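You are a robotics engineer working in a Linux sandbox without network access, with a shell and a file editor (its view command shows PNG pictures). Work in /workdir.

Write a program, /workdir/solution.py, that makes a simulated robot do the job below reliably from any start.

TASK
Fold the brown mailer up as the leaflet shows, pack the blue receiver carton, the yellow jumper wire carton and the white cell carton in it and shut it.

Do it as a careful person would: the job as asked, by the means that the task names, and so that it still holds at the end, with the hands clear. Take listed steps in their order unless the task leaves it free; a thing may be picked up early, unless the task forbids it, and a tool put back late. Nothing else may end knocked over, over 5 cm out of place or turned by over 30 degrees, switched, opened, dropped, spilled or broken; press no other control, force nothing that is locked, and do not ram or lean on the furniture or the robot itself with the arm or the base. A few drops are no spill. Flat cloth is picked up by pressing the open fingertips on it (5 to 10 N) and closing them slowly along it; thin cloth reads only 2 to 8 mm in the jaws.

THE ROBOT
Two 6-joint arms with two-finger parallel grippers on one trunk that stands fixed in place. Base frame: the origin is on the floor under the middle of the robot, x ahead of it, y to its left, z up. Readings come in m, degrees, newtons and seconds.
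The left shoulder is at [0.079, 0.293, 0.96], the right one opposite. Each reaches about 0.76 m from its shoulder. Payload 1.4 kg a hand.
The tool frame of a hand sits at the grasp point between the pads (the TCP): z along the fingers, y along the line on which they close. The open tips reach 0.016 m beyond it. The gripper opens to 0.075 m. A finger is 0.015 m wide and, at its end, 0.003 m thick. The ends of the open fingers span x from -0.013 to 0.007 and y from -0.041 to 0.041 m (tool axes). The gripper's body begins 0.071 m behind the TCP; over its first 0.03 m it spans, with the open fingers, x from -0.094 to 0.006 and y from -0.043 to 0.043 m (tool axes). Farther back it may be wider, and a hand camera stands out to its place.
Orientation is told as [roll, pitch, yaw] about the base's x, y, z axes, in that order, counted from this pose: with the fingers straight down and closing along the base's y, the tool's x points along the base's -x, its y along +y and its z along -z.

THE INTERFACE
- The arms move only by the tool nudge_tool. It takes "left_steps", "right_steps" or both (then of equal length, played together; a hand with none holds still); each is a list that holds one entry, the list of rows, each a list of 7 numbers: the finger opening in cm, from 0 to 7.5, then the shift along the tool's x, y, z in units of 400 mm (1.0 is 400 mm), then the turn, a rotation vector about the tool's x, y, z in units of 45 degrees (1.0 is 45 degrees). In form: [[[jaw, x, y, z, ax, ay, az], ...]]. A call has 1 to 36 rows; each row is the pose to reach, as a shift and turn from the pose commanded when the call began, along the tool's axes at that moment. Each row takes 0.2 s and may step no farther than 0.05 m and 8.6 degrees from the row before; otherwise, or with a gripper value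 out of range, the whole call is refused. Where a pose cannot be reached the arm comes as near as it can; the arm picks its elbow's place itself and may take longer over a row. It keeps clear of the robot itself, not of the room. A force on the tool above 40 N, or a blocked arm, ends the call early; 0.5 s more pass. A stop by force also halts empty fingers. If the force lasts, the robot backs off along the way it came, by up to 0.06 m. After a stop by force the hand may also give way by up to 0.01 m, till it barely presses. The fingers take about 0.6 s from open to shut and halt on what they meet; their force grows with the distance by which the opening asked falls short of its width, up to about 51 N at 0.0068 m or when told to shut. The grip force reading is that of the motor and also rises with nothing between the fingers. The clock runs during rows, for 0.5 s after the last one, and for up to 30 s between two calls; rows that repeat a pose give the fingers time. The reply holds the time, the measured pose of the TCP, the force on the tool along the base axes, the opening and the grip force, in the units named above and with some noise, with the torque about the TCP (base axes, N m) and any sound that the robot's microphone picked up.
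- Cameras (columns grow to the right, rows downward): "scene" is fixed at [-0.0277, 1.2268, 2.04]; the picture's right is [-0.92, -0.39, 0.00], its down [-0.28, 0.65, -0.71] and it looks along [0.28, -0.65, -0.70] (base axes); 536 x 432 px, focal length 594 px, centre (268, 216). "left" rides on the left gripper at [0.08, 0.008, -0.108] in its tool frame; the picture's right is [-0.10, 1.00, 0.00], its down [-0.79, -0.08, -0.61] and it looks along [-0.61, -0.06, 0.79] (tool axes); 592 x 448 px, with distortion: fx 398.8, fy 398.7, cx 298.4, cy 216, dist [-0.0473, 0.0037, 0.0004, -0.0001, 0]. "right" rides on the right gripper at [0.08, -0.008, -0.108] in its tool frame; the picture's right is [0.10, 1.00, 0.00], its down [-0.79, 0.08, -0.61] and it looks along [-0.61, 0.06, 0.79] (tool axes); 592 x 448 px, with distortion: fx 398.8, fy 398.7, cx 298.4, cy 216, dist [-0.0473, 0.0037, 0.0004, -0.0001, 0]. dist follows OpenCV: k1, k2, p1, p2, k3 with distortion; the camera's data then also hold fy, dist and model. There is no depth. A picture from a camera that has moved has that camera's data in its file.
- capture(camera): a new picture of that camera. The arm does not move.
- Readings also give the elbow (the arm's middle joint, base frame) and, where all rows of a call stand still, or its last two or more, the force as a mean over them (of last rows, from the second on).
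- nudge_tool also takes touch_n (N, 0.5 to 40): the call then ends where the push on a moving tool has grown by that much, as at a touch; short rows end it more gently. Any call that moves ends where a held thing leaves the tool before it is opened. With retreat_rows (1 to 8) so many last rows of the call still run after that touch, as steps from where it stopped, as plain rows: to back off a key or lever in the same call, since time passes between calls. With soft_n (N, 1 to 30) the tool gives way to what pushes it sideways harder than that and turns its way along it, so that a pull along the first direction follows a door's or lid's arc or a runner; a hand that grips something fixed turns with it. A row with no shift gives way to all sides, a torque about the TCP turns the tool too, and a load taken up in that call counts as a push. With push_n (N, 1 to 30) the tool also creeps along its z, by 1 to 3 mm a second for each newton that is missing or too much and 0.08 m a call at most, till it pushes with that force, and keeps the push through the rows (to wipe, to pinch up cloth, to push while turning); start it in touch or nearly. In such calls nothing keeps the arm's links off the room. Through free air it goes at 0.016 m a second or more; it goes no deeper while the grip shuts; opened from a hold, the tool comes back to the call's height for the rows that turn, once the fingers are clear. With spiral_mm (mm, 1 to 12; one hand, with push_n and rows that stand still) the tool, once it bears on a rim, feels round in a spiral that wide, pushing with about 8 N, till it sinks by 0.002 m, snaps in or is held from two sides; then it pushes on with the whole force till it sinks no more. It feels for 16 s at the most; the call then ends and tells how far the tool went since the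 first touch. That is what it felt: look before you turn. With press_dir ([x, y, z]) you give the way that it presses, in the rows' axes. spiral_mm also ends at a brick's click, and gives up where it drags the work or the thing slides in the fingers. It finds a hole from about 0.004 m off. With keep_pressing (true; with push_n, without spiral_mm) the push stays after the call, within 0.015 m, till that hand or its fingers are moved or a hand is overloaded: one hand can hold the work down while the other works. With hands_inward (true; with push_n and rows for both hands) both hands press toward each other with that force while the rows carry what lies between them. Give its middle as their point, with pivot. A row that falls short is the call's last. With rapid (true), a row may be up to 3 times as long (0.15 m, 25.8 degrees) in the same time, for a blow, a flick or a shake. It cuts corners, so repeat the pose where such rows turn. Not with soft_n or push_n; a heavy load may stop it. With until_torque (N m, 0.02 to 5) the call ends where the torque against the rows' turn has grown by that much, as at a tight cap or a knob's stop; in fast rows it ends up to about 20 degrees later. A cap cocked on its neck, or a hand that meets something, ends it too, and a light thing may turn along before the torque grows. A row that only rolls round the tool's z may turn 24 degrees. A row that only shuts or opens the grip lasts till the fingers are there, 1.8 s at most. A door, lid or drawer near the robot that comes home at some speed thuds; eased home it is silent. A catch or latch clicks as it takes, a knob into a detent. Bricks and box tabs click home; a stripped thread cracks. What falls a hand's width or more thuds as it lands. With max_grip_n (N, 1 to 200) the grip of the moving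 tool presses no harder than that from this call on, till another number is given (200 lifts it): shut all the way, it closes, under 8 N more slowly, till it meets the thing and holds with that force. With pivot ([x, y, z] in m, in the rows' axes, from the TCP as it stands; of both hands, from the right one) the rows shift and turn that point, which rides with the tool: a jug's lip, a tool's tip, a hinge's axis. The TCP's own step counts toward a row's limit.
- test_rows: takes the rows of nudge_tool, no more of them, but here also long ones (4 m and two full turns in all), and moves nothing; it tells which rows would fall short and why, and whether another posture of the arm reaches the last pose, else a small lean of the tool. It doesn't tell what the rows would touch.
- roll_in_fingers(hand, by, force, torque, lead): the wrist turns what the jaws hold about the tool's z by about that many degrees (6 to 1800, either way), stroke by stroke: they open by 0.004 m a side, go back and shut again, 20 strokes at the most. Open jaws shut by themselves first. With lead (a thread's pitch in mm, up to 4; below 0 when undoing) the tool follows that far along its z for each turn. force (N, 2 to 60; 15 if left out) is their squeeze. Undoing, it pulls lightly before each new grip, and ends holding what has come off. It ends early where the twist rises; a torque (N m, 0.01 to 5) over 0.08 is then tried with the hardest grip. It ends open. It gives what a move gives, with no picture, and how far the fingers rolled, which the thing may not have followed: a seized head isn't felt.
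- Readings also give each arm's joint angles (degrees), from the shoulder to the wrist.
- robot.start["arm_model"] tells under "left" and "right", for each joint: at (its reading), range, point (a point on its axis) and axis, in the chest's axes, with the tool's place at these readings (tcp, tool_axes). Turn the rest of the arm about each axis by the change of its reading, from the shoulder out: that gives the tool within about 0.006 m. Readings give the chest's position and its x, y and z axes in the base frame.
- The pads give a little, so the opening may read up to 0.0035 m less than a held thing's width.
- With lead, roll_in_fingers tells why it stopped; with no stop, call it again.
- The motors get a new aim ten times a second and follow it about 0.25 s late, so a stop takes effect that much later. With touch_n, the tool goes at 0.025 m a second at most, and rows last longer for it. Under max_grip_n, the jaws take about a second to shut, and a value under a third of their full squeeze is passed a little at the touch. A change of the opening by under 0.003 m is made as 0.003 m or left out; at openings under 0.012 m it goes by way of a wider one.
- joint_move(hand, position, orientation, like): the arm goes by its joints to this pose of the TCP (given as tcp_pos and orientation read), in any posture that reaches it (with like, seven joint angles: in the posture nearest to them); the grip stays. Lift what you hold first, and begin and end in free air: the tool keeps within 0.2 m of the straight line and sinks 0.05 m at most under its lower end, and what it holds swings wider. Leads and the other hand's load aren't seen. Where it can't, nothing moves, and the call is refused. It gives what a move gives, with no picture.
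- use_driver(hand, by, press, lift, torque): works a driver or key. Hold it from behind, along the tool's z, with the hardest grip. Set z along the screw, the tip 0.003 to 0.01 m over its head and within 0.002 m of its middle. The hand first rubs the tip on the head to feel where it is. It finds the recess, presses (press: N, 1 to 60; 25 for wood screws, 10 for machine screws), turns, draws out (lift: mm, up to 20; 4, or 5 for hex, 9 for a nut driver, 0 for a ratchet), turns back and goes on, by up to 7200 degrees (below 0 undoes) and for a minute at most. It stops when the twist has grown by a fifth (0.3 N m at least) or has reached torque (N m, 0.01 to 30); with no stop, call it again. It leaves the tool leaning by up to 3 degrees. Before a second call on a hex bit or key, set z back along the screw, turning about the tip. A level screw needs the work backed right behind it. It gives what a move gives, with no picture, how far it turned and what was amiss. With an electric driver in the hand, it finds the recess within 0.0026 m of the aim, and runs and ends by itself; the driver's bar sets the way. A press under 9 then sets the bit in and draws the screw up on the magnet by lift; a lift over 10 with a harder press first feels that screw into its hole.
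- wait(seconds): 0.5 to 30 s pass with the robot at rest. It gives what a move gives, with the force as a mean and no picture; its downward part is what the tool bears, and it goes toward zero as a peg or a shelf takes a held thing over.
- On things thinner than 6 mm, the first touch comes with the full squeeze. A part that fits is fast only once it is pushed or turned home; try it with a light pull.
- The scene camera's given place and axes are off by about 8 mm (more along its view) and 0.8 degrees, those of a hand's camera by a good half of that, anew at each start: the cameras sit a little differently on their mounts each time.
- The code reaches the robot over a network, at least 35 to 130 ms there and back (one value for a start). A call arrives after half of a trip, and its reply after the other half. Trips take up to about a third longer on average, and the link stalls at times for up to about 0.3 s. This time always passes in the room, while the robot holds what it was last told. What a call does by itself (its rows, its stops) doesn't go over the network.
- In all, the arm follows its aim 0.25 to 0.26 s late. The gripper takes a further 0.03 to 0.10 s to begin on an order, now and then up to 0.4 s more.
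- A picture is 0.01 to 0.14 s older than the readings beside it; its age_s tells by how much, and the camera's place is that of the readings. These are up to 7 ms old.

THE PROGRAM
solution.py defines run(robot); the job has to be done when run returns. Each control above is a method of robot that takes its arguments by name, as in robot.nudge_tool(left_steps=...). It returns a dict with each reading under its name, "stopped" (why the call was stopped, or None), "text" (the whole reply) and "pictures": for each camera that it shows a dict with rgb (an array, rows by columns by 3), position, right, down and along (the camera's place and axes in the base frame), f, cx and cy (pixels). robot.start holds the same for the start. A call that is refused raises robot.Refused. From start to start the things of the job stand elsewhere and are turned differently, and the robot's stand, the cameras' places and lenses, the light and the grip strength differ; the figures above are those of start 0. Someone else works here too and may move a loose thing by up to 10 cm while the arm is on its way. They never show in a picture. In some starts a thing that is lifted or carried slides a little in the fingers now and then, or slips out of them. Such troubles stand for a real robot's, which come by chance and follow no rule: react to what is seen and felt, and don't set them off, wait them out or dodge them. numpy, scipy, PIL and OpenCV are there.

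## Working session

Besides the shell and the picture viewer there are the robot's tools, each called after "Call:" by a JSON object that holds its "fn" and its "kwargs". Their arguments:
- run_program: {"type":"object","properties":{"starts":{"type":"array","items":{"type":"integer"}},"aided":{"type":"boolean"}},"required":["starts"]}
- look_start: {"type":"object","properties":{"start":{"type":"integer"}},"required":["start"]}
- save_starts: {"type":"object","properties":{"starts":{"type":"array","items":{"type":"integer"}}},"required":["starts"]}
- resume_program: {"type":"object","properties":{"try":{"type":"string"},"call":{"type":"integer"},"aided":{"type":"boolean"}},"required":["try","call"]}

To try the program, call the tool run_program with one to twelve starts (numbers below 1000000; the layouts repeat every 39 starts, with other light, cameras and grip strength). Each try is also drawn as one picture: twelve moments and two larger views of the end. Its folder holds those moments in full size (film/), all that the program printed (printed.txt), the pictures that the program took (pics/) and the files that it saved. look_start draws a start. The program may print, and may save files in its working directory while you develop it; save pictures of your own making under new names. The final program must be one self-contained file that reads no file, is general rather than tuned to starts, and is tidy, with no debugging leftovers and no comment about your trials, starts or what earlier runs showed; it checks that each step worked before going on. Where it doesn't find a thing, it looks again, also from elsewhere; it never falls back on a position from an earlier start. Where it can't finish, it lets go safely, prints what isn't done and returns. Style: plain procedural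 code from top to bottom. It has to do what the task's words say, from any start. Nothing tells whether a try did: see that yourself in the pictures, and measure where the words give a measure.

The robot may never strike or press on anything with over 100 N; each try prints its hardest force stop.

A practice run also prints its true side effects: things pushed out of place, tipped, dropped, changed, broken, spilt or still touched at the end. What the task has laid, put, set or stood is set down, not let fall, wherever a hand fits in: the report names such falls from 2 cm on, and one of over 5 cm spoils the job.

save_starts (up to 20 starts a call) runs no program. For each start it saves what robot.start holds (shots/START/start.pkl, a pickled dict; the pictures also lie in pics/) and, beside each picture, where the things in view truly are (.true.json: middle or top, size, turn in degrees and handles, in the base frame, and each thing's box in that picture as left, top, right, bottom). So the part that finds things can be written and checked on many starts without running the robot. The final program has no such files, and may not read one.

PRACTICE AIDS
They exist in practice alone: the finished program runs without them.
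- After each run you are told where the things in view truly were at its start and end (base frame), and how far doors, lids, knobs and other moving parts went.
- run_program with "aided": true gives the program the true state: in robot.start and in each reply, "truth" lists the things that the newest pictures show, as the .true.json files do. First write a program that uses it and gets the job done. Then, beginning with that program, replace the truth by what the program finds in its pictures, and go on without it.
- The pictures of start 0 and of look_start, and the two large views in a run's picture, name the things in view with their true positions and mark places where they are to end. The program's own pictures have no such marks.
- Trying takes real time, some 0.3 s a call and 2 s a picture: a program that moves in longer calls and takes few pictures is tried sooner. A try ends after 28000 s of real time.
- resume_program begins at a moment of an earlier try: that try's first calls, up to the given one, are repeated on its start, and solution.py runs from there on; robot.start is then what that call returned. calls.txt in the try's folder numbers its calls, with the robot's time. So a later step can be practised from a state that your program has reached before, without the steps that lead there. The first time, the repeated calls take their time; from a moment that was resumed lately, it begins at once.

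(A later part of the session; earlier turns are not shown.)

```bash
cd /workdir && wc src/*.py && cat src/a_core.py src/e_sides.py
```

```text
  374  1766 14690 src/a_core.py
   43   349  2528 src/b_0model.py
  203  1370 10659 src/b_vision.py
  189  1383 10713 src/b_wtrack.py
   61   491  3519 src/b_xcarton.py
  106   662  5817 src/c_calib.py
  332  1808 14436 src/d_fold.py
  262  1440 11574 src/e_sides.py
  330  1784 14603 src/f_pack.py
  131   701  5572 src/g_lid.py
   67   150  1634 src/h_main.py
 2098 11904 95745 total
import re
from contextlib import suppress

import numpy as np
import cv2
from scipy.ndimage import map_coordinates
from scipy.optimize import least_squares
from scipy.spatial import ConvexHull
from scipy.spatial.distance import cdist
from scipy.spatial.transform import Rotation

HANDS = ("left", "right")
SIDE = {"left": -1, "right": 1}
TABLE = 0.740
BOARD = 0.003
TIP = np.array([0.0, 0.0, 0.016])
DOWN = np.diag([-1.0, 1.0, -1.0])
JOINTS = [0, 1, 3, 4, 5, 6]
STIFFNESS = np.array([80.0, 80.0, 80.0, 10.0, 10.0, 10.0])
FRICTION = np.radians([0.44, 1.47, 1.08, 1.28, 1.07, 1.02])
SAG = np.radians([0.0, -0.18, -0.18, 0.0, 0.0, 0.0])
X, Y, Z = np.eye(3)
GRIPPER_BODY = np.array([(x, y, z) for x in (-0.094, 0.008) for y in (-0.045, 0.045) for z in (-0.075, -0.107)])
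GRIPPER_CAMERA = np.array([(x, y, z) for x in (0.072, 0.104) for y in (-0.022, 0.022) for z in (-0.12, -0.152)])

world = {}
arms = {}


class Unfinished(Exception):
    """A step that could not be done."""


class Hindered(Exception):
    """A move that ended before its goal."""


# ---------------------------------------------------------------- geometry

def turn(vector):
    """The rotation matrix of a rotation vector."""
    return cv2.Rodrigues(np.asarray(vector, float))[0]


def spin(axis, degrees):
    return turn(np.asarray(axis, float) * np.radians(degrees))


def turn_of(matrix):
    return Rotation.from_matrix(matrix).as_rotvec()


def unit(vector):
    vector = np.asarray(vector, float)
    return vector / np.linalg.norm(vector, axis=-1, keepdims=True)


def frame(axes=np.eye(3), origin=(0, 0, 0)):
    result = np.eye(4)
    result[:3, :3] = axes
    result[:3, 3] = origin
    return result


def place(pose, points):
    return np.asarray(points, float) @ pose[:3, :3].T + pose[:3, 3]


def flat_frame(x, y, angle, z=TABLE):
    return frame(turn(Z * angle), (x, y, z))


def heading(pose):
    return np.arctan2(pose[1, 0], pose[0, 0])


def wrap(angle):
    return (angle + np.pi) % (2 * np.pi) - np.pi


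def blend(a, b, share):
    step = turn_of(b[:3, :3] @ a[:3, :3].T)
    return frame(turn(step * share) @ a[:3, :3], a[:3, 3] + share * (b[:3, 3] - a[:3, 3]))


def gap(a, b):
    """Distance in m and angle in degrees between two poses."""
    return (np.linalg.norm(a[:3, 3] - b[:3, 3]),
            np.degrees(np.linalg.norm(turn_of(a[:3, :3] @ b[:3, :3].T))))


def shifted(pose, step):
    return frame(pose[:3, :3], pose[:3, 3] + step)


# -------------------------------------------------------------- kinematics

def chain(hand, q):
    """A point and the direction of each joint's axis, and the pose of the fingertips, at the joint angles q."""
    arm = arms[hand]
    axes, origin = np.eye(3), arm["shift"]
    points, lines = np.empty((6, 3)), np.empty((6, 3))
    for i in range(6):
        point, line = arm["point"][i], arm["axis"][i]
        points[i], lines[i] = axes @ point + origin, axes @ line
        axes = axes @ turn(line * (q[i] - arm["at"][i]))
        origin = points[i] - axes @ point
    return points, lines, frame(axes, origin) @ arm["home"]


def forward(hand, q):
    return chain(hand, q)[2]


def jacobian_at(hand, q):
    points, lines, pose = chain(hand, q)
    return np.vstack([np.cross(lines, pose[:3, 3] - points).T, lines.T])


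def inverse(hand, pose, q):
    """Joint angles near q for a pose of the fingertips, and by how much they miss it."""
    low, high = arms[hand]["range"].T
    weight = np.array([1, 1, 1, 0.1, 0.1, 0.1])
    q = np.array(q, float)
    for _ in range(40):
        now = forward(hand, q)
        error = weight * np.r_[pose[:3, 3] - now[:3, 3], turn_of(pose[:3, :3] @ now[:3, :3].T)]
        if np.linalg.norm(error) < 1e-5:
            break
        jacobian = jacobian_at(hand, q) * weight[:, None]
        push = jacobian.T @ error
        jacobian[:, ((q <= low) & (push < 0)) | ((q >= high) & (push > 0))] = 0
        step = jacobian.T @ np.linalg.solve(jacobian @ jacobian.T + 1e-5 * np.eye(6), error)
        if np.abs(step).max() < 1e-6:
            break
        q = np.clip(q + step * min(1, 0.3 / np.abs(step).max()), low, high)
    return q, np.linalg.norm(error)


def read_pose(hand):
    reply = world["reply"]
    axes = Rotation.from_euler("xyz", reply[hand + "_orientation"], degrees=True).as_matrix() @ DOWN
    return frame(axes, reply[hand + "_tcp_pos"] + axes @ TIP + arms[hand]["shift"])


def read_joints(hand):
    q = np.radians(np.array(world["reply"][hand + "_joint angles"])[JOINTS])
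    return inverse(hand, read_pose(hand), q)[0]


def true_pose(hand):
    """Where the fingertips are, by the readings and the calibration."""
    return forward(hand, read_joints(hand) + arms[hand]["offset"])


def set_up(robot):
    world.update(robot=robot, reply=robot.start, clicks=0, carrying=None, holder=None, rolled=[], cartons={}, packed={},
                 angles={}, views=[], blanks=[])
    chest = np.array([0.0, 0.0, round(robot.start["chest position"][2], 3)])
    for hand in HANDS:
        model = robot.start["arm_model"][hand]
        axes = Rotation.from_matrix(np.array(model["tool_axes"]).T).as_matrix()
        arms[hand] = arm = {
            "at": np.radians(np.array(model["at"])[JOINTS]),
            "range": np.radians(np.array(model["range"])[JOINTS]),
            "point": np.array(model["point"])[JOINTS] + chest,
            "axis": unit(np.array(model["axis"])[JOINTS]),
            "home": frame(axes, model["tcp"] + chest + axes @ TIP),
            "offset": np.zeros(6),
            "shift": np.zeros(3),
            "lead": np.zeros(6),
            "force": np.zeros(6),
            "jaw": 0.075,
            "mount": camera_mount(hand),
        }
        arm["q"] = read_joints(hand)
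        arm["goal"] = arm["sent"] = forward(hand, arm["q"])


def camera_mount(hand):
    """The nominal pose of a hand's camera in the frame of the fingertips."""
    side = SIDE[hand]
    right, along = unit([0.1 * side, 1.0, 0.0]), unit([-0.6094, 0.0609 * side, 0.7905])
    axes = Rotation.from_matrix(np.array([right, np.cross(along, right), along]).T).as_matrix()
    return frame(axes, np.array([0.08, -0.008 * side, -0.108]) - TIP)


# ------------------------------------------------------------------ motion

def play(aims, **options):
    """One call of rows (commanded pose, opening) for each moving hand; tells what cut it short, if anything."""
    to_tcp, steps = frame(origin=-TIP), {}
    for hand, rows in aims.items():
        back = np.linalg.inv(arms[hand]["sent"] @ to_tcp)
        steps[hand + "_steps"] = [[]]
        for pose, jaw in rows[:36]:
            step = back @ pose @ to_tcp
            row = np.r_[100 * jaw, step[:3, 3] / 0.4, turn_of(step[:3, :3]) / np.radians(45)]
            steps[hand + "_steps"][0].append(row.tolist())
            arms[hand]["sent"], arms[hand]["jaw"] = pose, jaw
    reply = world["reply"] = world["robot"].nudge_tool(**steps, **options)
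    world["clicks"] += reply["text"].count("click")
    return reply["stopped"] or ("a pose was out of reach" if "out of reach" in reply["text"] else "")


def send(aims, **options):
    """Plays any number of rows. A stop also unloads the resting hand, which then gets its command again."""
    while any(aims.values()):
        aims, played = within_steps(aims), 36
        trouble = play(aims, **options)
        if trouble:
            resting = {hand: [(arms[hand]["sent"], arms[hand]["jaw"])] for hand in HANDS if hand not in aims}
            for _ in range(3):
                if all([adopt_pose(hand) for hand in HANDS]):
                    break
            if resting and play(within_steps(resting)) or "left the tool" not in trouble or world["carrying"]:
                for hand in aims:
                    synchronise(hand)
                raise Hindered(trouble)
            played = max(1, int((re.findall(r"row (\d+)", trouble) or [1])[0]) - 1)
        aims = {hand: rows[played:] for hand, rows in aims.items()}


def adopt_pose(hand):
    """Makes the pose that the arm is commanded to known, by a joint move to where it stands; tells whether that ran through."""
    pose = arms[hand]["sent"] = forward(hand, read_joints(hand))
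    angles = Rotation.from_matrix(pose[:3, :3] @ DOWN).as_euler("xyz", degrees=True)
    position = place(pose, -TIP) - arms[hand]["shift"]
    try:
        world["reply"] = world["robot"].joint_move(hand=hand, position=position.tolist(), orientation=angles.tolist(),
                                                   like=world["reply"][hand + "_joint angles"])
    except world["robot"].Refused:
        log("REFUSED joint move", hand)
        return True
    return not world["reply"]["stopped"]


def synchronise(hand):
    """Gives up the arm's goal for the pose in which it stands."""
    arm = arms[hand]
    arm.update(q=read_joints(hand) + arm["offset"], lead=np.zeros(6), force=np.zeros(6))
    arm["goal"] = forward(hand, arm["q"])
    adopt_pose(hand)


def command(hand):
    """The pose to ask for, so that the soft joints come to rest at their goal and bear the wanted force."""
    arm = arms[hand]
    low, high = arm["range"].T
    strain = jacobian_at(hand, arm["q"]).T @ arm["force"] / STIFFNESS
    q = arm["q"] - arm["offset"] + arm["lead"] + SAG + strain
    return forward(hand, np.clip(q, low + 0.002, high - 0.002))


def plan(hand, stops, speed, jaw):
    """Rows through poses or (pose, force or wrench) pairs, with a lead on each joint that makes up for its friction."""
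    arm = arms[hand]
    rows = []
    for stop in stops:
        pose, force = stop if isinstance(stop, tuple) else (stop, np.zeros(3))
        force = np.r_[force, np.zeros(6 - len(force))]
        begin, before = arm["goal"], arm["force"]
        distance, angle = gap(begin, pose)
        count = int(np.ceil(max(1, distance / (0.2 * speed) - 0.01, angle / 5.5, np.linalg.norm(force - before) / 3)))
        for share in np.arange(1, count + 1) / count:
            q = inverse(hand, blend(begin, pose, share), arm["q"])[0]
            limit = np.maximum(FRICTION, np.abs(arm["lead"]))
            arm["lead"] = np.clip(arm["lead"] + 8 * (q - arm["q"]), -limit, limit)
            if np.abs(q - arm["q"]).max() > 1e-3:
                arm["lead"] = np.clip(arm["lead"], -FRICTION, FRICTION)
            arm["q"], arm["force"] = q, before + share * (force - before)
            rows.append((command(hand), jaw))
        arm["goal"] = pose
    return rows


def within_steps(aims):
    """Splits rows, for all hands alike, wherever one would step too far."""
    result = {hand: [] for hand in aims}
    last = {hand: arms[hand]["sent"] for hand in aims}
    for row in zip(*aims.values()):
        now = dict(zip(aims, row))
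        parts = max(int(np.ceil((np.array(gap(last[hand], now[hand][0])) / (0.045, 8.0)).max())) for hand in aims)
        parts = max(parts, 1)
        for hand, (pose, jaw) in now.items():
            result[hand] += [(blend(last[hand], pose, (k + 1) / parts), jaw) for k in range(parts)]
            last[hand] = pose
    return result


def move(paths, speed=0.15, jaw=None, rest=0, **options):
    """Takes the fingertips of one hand or both through lists of poses."""
    aims = {}
    for hand, poses in paths.items():
        opening = jaw.get(hand) if isinstance(jaw, dict) else jaw
        rows = plan(hand, poses, speed, arms[hand]["jaw"] if opening is None else opening)
        aims[hand] = rows
    count = max(len(rows) for rows in aims.values()) + rest
    send({hand: rows + rows[-1:] * (count - len(rows)) for hand, rows in aims.items()}, **options)


def go(hand, *poses, speed=0.2, jaw=None, rest=0):
    move({hand: list(poses)}, speed, jaw, rest)


def settle(*hands, within=0.0012):
    """Corrects what friction has left of a move through free air."""
    for _ in range(4):
        aims = {}
        for hand in hands:
            arm = arms[hand]
            if gap(true_pose(hand), forward(hand, arm["q"]))[0] < within:
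                continue
            error = arm["q"] - arm["offset"] - read_joints(hand)
            held = (arm["lead"] + error) * np.sign(error)
            fresh = np.sign(error) * np.maximum(held, 0.85 * FRICTION)
            arm["lead"] = np.where(np.abs(error) > np.radians(0.1), fresh, arm["lead"] * 0.8)
            aims[hand] = [(command(hand), arm["jaw"])] * 3
        if not aims:
            return
        send(aims)


def tool(position, yaw=0.0, pitch=0.0, roll=0.0):
    """A pose of the fingertips: straight down, then rolled, pitched and turned."""
    return frame(spin(Z, yaw) @ spin(Y, pitch) @ spin(X, roll) @ DOWN, position)


def bearing(hand, point):
    base = arms[hand]["point"][0]
    return np.degrees(np.arctan2(point[1] - base[1], point[0] - base[0]))


def solve(hand, pose, margin=3.0):
    """Joint angles for a pose that keep clear of the joints' limits, or None."""
    low, high = arms[hand]["range"].T
    for twist in (0.0, 1.5, -1.5):
        q, miss = inverse(hand, pose, np.array([np.radians(bearing(hand, pose[:3, 3])), 0.6, 1.6, 0.9, 1.57, twist]))
        if miss < 1e-4 and np.minimum(q - low, high - q).min() > np.radians(margin):
            return q
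    return None


def fits(hand, pose, margin=8.0):
    """Whether the arm reaches a pose with room to spare and the gripper stays clear of the robot's own shelf."""
    corners = place(pose, np.vstack([GRIPPER_BODY, GRIPPER_CAMERA]))
    return bool(np.all((corners[:, 0] > 0.18) | (corners[:, 2] > 0.9) & (corners[:, 0] > 0.13))) and solve(hand, pose, margin) is not None


def joint_path(hand, begin, pose):
    """Poses from the joint angles begin to a pose, each joint turning evenly, no lower than the straight line."""
    end = solve(hand, pose, 0.5)
    if end is None:
        raise Hindered("a pose was out of reach")
    shares = np.linspace(0, 1, 2 + int(np.abs(end - begin).max() / 0.1))[1:]
    poses = [forward(hand, begin + (end - begin) * share) for share in shares]
    for stop, share in zip(poses, shares):
        stop[2, 3] = max(stop[2, 3], forward(hand, begin)[2, 3] * (1 - share) + pose[2, 3] * share)
    return poses


def follow(hand, path, speed, jaw, rest):
    """A move through free air. Where the arm ends far from its goal, it gets its command anew."""
    go(hand, *path, speed=speed, jaw=jaw, rest=rest)
    arm = arms[hand]
    if np.abs(read_joints(hand) + arm["offset"] - arm["q"]).max() > np.radians(2.5):
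        log("ASTRAY", hand, np.degrees(read_joints(hand) + arm["offset"] - arm["q"]).round(1))
        row = arm["sent"], arm["jaw"]
        adopt_pose(hand)
        send({hand: [row] * 3})


def travel(hand, pose, jaw=None, rest=0):
    follow(hand, joint_path(hand, arms[hand]["q"], pose), 0.25, jaw, rest)
# --------------------------------------------------------------- the sides
# Here the lid points ahead.

HOLDS = {"right": ((0.435, 0.155, 0.066), (0.44, 0.15, 0.044)), "left": ((0.42, 0.10, 0.044), (0.44, 0.15, 0.044))}
ROLLED = {"front ear": 89.5, "back ear": 89.5, "outer": 89.6, "top": 84.0, "inner": 96.0}


def way_on(hand, bench, direction):
    return bench[:3, :3] @ mirror(hand) @ direction


def beside(hand, jaw=0.0):
    travel(hand, hand_at(hand, bench_of(), (0, 0.22, 0.12), 45, -15), jaw)


def pinch(hand, pose, force=200):
    """Shuts the jaws and tells how thick the thing between them is."""
    move({hand: [pose]}, jaw=0.0, rest=5, max_grip_n=force)
    return world["reply"][hand + "_grip_width"]


def flap_stage(hand, bench, hinge, end, angle, radius, height, lean, pitch):
    """The shut fingers on the outside of a flap whose crease stands upright at the far (+1) or near (-1) end."""
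    cos, sin = np.cos(np.radians(angle)), np.sin(np.radians(angle))
    proud = 0.0035 + 0.005 * abs(cos)
    point = end * (0.054 - radius * sin + proud * cos), hinge + radius * cos + proud * sin, height
    return hand_at(hand, bench, point, lean, pitch), way_on(hand, bench, (-end * cos, -sin, 0)), 0.0


def fold_flap(hand, stage, approach, top, hold=20):
    """Folds a flap well past square and holds it there, so that it springs back to about square."""
    go(hand, *approach, jaw=0.0, speed=0.12, rest=1)
    settle(hand)
    go(hand, stage(-10)[0], speed=0.08)
    swing(hand, [stage(angle) for angle in np.linspace(5, top, 12)], 1.5, 6)
    mark("flap", hand)
    world["robot"].wait(seconds=hold)
    go(hand, *[stage(angle)[0] for angle in np.linspace(top - 10, 62, 6)], backed_off(stage(62)[0], 0.07), speed=0.08)


def fold_back_ear(hand):
    """Folds the back ear in from the side, under the wing."""
    def stage(angle):
        height = np.interp(angle, (0, 80), (0.02, 0.03))
        give = 0.001 if world["rolled"] else np.interp(angle, (-10, 25, 70, 120), (0.006, 0.003, 0.004, 0.009))
        return flap_stage(hand, shifted(bench, give * bench[:3, 0]), 0.0873, 1, angle,
                          np.interp(angle, (-35, -10), (0.045, 0.037)), height,
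                          np.interp(angle, (0, 90), (60, 52)), np.interp(angle, (0, 50, 130), (-5, -15, -40)))

    bench = held_for(hand)
    beside(hand)
    fold_flap(hand, stage, [backed_off(stage(-35)[0], 0.07), stage(-35)[0]], 149 if world["rolled"] else 168)
    world["angles"]["back ear" + SIGN[hand]] = 92.0


def fold_front_ear(hand):
    def stage(angle):
        return flap_stage(hand, bench, 0.0873, -1, angle, 0.037, 0.036, 28, np.interp(angle, (-20, 20, 90, 140), (-22, -27, -20, -12)))

    bench = held_for(hand)
    travel(hand, hand_at(hand, bench, (-0.05, 0.17, 0.12), 30, -25), 0.0)
    fold_flap(hand, stage, [shifted(stage(-20)[0], 0.045 * Z), stage(-20)[0]], 147)
    world["angles"]["front ear" + SIGN[hand]] = 90.0


def right_back_wall(hand):
    """Pushes the back wall upright from behind, under the wing."""
    def at(ahead, out=0.072):
        return hand_at(hand, bench, (ahead, out, 0.034), 66, 3, 0, (0.0065, 0, 0))

    held_for(hand)
    x, y = world["place"]
    carry(OTHER[hand], x - 0.035, y - 0.015)
    bench = bench_of()
    beside(hand)
    go(hand, hand_at(hand, bench, (0.02, 0.19, 0.09), 50, -10), at(0.085, 0.16), at(0.085), jaw=0.0, rest=1)
    settle(hand)
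    go(hand, at(0.062), (at(0.055), way_on(hand, bench, (-2, 0, 0))), speed=0.03, rest=2)
    mark("upright", hand)
    go(hand, at(0.07), at(0.075, 0.10), speed=0.03)
    go(hand, at(0.075, 0.16), hand_at(hand, bench, (0.02, 0.20, 0.09), 30, -5))
    world["angles"]["back"] = 87.0
    carry(OTHER[hand], x, y)


def roll_stage(hand, bench, outer, rolled, lean, jaw=None, outside=None):
    """The inner fingertip on the inner wall, which has rolled so far on the outer wall."""
    def toward(angle):
        return np.array([np.cos(np.radians(angle)), np.sin(np.radians(angle))])

    total = outer + rolled
    radius = np.interp(rolled, (100, 150), (0.042, 0.054))
    out, up = (np.array([0.0909, 0.0015]) + 0.063 * toward(outer) + 0.0067 * toward(outer + min(rolled, 90))
               + radius * toward(total) + 0.0025 * toward(total - 90))
    jaw = outside - out - 0.001 if jaw is None else jaw
    ahead, pitch = (np.interp(total, (60, 150), ends) for ends in ((0, 0.02), (-25, -44)))
    pose = hand_at(hand, bench, (ahead, out, up), lean, pitch, 0, (0.004, -jaw / 2 - 0.001, 0))
    return pose, across(hand, bench, min(total, 185)), jaw


def palm_press(hand, bench, force, lean=0.0):
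    """The pose astride a rolled wall in which the palm bears on its top, and the wrench for that."""
    pose = hand_at(hand, bench, (0.023, 0.087, 0.011), lean, -44)
    return pose, np.r_[-force * Z, np.cross(pose[:3, :3] @ (0.006, 0, -0.085), -force * Z)]


def lift_side(hand):
    """Swings a side wall up by its cut edge."""
    def lifted(angle, out=0.0):
        return hand_at(hand, bench, on_arc(0.0909, 0.116 + out, angle, 0, 0.0015), 48, -20, 0, (0, 0.02, 0))

    bench, begin = held_for(hand), angle_of("outer" + SIGN[hand])
    if begin < 10:
        get_under(hand, bench, 0.2203, 0.04, 7)
    else:
        travel(hand, lifted(10, 0.05), 0.04)
    go(hand, *[(lifted(a), across(hand, bench, a)) for a in np.linspace(10, 88, 12)], speed=0.08, rest=2)
    go(hand, *[lifted(a) for a in np.linspace(88, 35, 6)], lifted(35, 0.04), speed=0.1)
    world["angles"]["outer" + SIGN[hand]] = 60.0


def roll_side(hand):
    """Rolls the inner wall down over the ears and pinches the two walls together."""
    def stage(*values):
        return roll_stage(hand, bench, *values)

    bench = held_for(hand)
    first = stage(30, 0, 55, 0)[0]
    travel(hand, shifted(backed_off(first, 0.06), 0.02 * Z), 0.0)
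    go(hand, backed_off(first, 0.04), rest=1)
    go(hand, first, speed=0.08)
    force = swing(hand, [stage(45, 0, 55, 0), stage(60, 0, 48, 0), stage(75, 0, 40, 0), stage(90, 0, 35, 0),
                         stage(90, 15, 30, 0.015), stage(90, 30, 25, 0.02), stage(90, 45, 20, 0.03),
                         stage(90, 60, 15, 0.045), stage(90, 75, 8, 0.06)], 1, 6)
    mark("r75", hand)
    swing(hand, [stage(90, rolled, 0, None, outside) for rolled, outside in
                 ((90, 0.108), (105, 0.108), (120, 0.104), (135, 0.097), (150, 0.095), (155, 0.095))], force, 8)
    mark("r155", hand)
    astride = palm_press(hand, bench, 0)[0]
    for jaw in (0.027, 0.02, 0.013):
        go(hand, (shifted(astride, way_on(hand, bench, (0, 0.004 - jaw / 2, 0))), -2 * Z), jaw=jaw, rest=2)
    fine("j13")
    pinch(hand, astride)
    aside = (true_pose(hand) - astride)[:3, 3] @ bench[:3, 1]
    world["box"] = shifted(world["box"], aside * bench[:3, 1])
    go(hand, palm_press(hand, bench_of(), 5), rest=1)
    fine("pinched")


def latch(hand):
    """Rolls a side wall and presses it down with the palm till its tabs click into their slots."""
    clicks = world["clicks"]
    roll_side(hand)
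    checkpoint("astride" + SIGN[hand])
    free_front()
    bench = bench_of()
    for lean, press, squeeze in ((-5, 20, 10), (-7, 23, 14), (-2, 23, 5), (-5, 23, 8)):
        pinch(hand, palm_press(hand, bench, 0))
        fine("hard")
        go(hand, palm_press(hand, bench, press, lean), rest=2)
        fine("palm")
        pinch(hand, palm_press(hand, bench, press, lean), squeeze)
        fine("eased")
        if world["clicks"] > clicks:
            pinch(hand, palm_press(hand, bench, 18), 20)
            fine("home")
            world["rolled"].append(hand)
            world["angles"].update({name + SIGN[hand]: angle for name, angle in ROLLED.items()}, front=89.0, back=89.0)
            break
    astride = palm_press(hand, bench, 0)[0]
    go(hand, astride, rest=1)
    go(hand, shifted(astride, 0.005 * Z), jaw=0.03, rest=3)
    go(hand, backed_off(shifted(astride, 0.03 * Z), 0.05), hand_at(hand, bench, (-0.06, 0.13, 0.13), 5, -30), speed=0.12)


def front_grip(hand, box, out, rise=0.0):
    """The hand astride the front wall, so far to its own side."""
    wall = box @ frame(spin(Z, 90)) @ frame(spin(Y, -2), (-0.054, 0, 0))
    return hand_at(hand, wall, (0, out + 0.4 * rise, 0.038 + rise), 0, -40, -90)


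def reaches_front(hand, out, *boxes):
    return all(fits(hand, front_grip(hand, box, out, rise), 4) for box in boxes for rise in (0, 0.075))


def hold_front(hand, x, y, out=0.044):
    """Pinches the front wall and takes the mailer to a place."""
    travel(hand, front_grip(hand, world["box"], out, 0.075), 0.036)
    grip = front_grip(hand, world["box"], out)
    go(hand, grip, speed=0.1, rest=1)
    settle(hand)
    world["holder"] = hand
    if not 0.0012 < pinch(hand, grip, 30) < 0.006:
        raise Hindered("the front wall isn't between the fingers")
    carry(hand, x, y)


def carry(hand, x, y):
    """Slides the mailer in the hand to a place, with its lid ahead, and holds it down there."""
    box, target = world["box"], flat_frame(x, y, -np.pi / 2)
    grip = np.linalg.inv(box) @ arms[hand]["goal"]
    shares = np.linspace(0, 1, 3 + int(gap(box, target)[1] / 10))
    path = [frame(blend(box, target, share)[:3, :3], blend(box, target, share ** 2)[:3, 3]) for share in shares]
    go(hand, *[shifted(stop @ grip, 0.004 * Z) for stop in path], speed=0.06, rest=1)
    settle(hand)
    go(hand, target @ grip, (target @ grip, -8 * Z), speed=0.03, rest=2)
    world.update(box=target, place=np.array([x, y]))


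def bring_mailer(x, y, out):
    """Takes the mailer to a place with whichever hand can do that, and lets go."""
    boxes = world["box"], flat_frame(x, y, -np.pi / 2)
    ways = [(hand, out) for hand in HANDS for out in (out, 0.01, -0.03) if reaches_front(hand, out, *boxes)]
    hand, out = (ways or [("left", out)])[0]
    travel_round(OTHER[hand], park_pose(OTHER[hand]))
    hold_front(hand, x, y, out)
    free_front()
    look(hand)


def free_front():
    hand, world["holder"] = world["holder"], None
    if hand:
        pose = arms[hand]["goal"]
        go(hand, pose, rest=1)
        go(hand, pose, jaw=0.036, rest=2)
        go(hand, backed_off(shifted(pose, 0.03 * Z), 0.07), speed=0.12)
        stand_by(hand)


def stands_at(x, y, within, degrees):
    distance, angle = gap(world["box"], flat_frame(x, y, -np.pi / 2))
    return distance < within and angle < degrees


def held_for(hand):
    """Has the other hand hold the mailer where this hand's work is within reach; gives the bench frame."""
    x, y, out = HOLDS[hand][len(world["rolled"]) == 2]
    for _ in range(4):
        gripping = world["holder"] == OTHER[hand] and world["reply"][OTHER[hand] + "_grip_width"] > 0.0008
        if gripping and stands_at(x, y, 0.02, 7):
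            return bench_of()
        if world["holder"]:
            free_front()
            look(hand)
        if not stands_at(x, y, 0.2, 30) or not reaches_front(OTHER[hand], out, world["box"]):
            bring_mailer(x, y, 0.01)
        hold_front(OTHER[hand], x, y, out)
        stand_by(hand)
        look(hand)
    raise Hindered("the mailer can't be brought to the work place")


def fold_side(hand):
    sign = SIGN[hand]
    work(hand, fold_back_ear, ("back ear" + sign, "back"), 68)
    work(hand, fold_front_ear, ("front ear" + sign, "back ear" + sign, "back"), 68)
    checkpoint("ears" + sign)
    work(hand, right_back_wall, ("back",), 84)
    work(hand, lift_side, ("outer" + sign,), 35)
    checkpoint("lifted" + sign)
    work(hand, latch, ("inner" + sign, "top" + sign, "outer" + sign), done=lambda: hand in world["rolled"])
```

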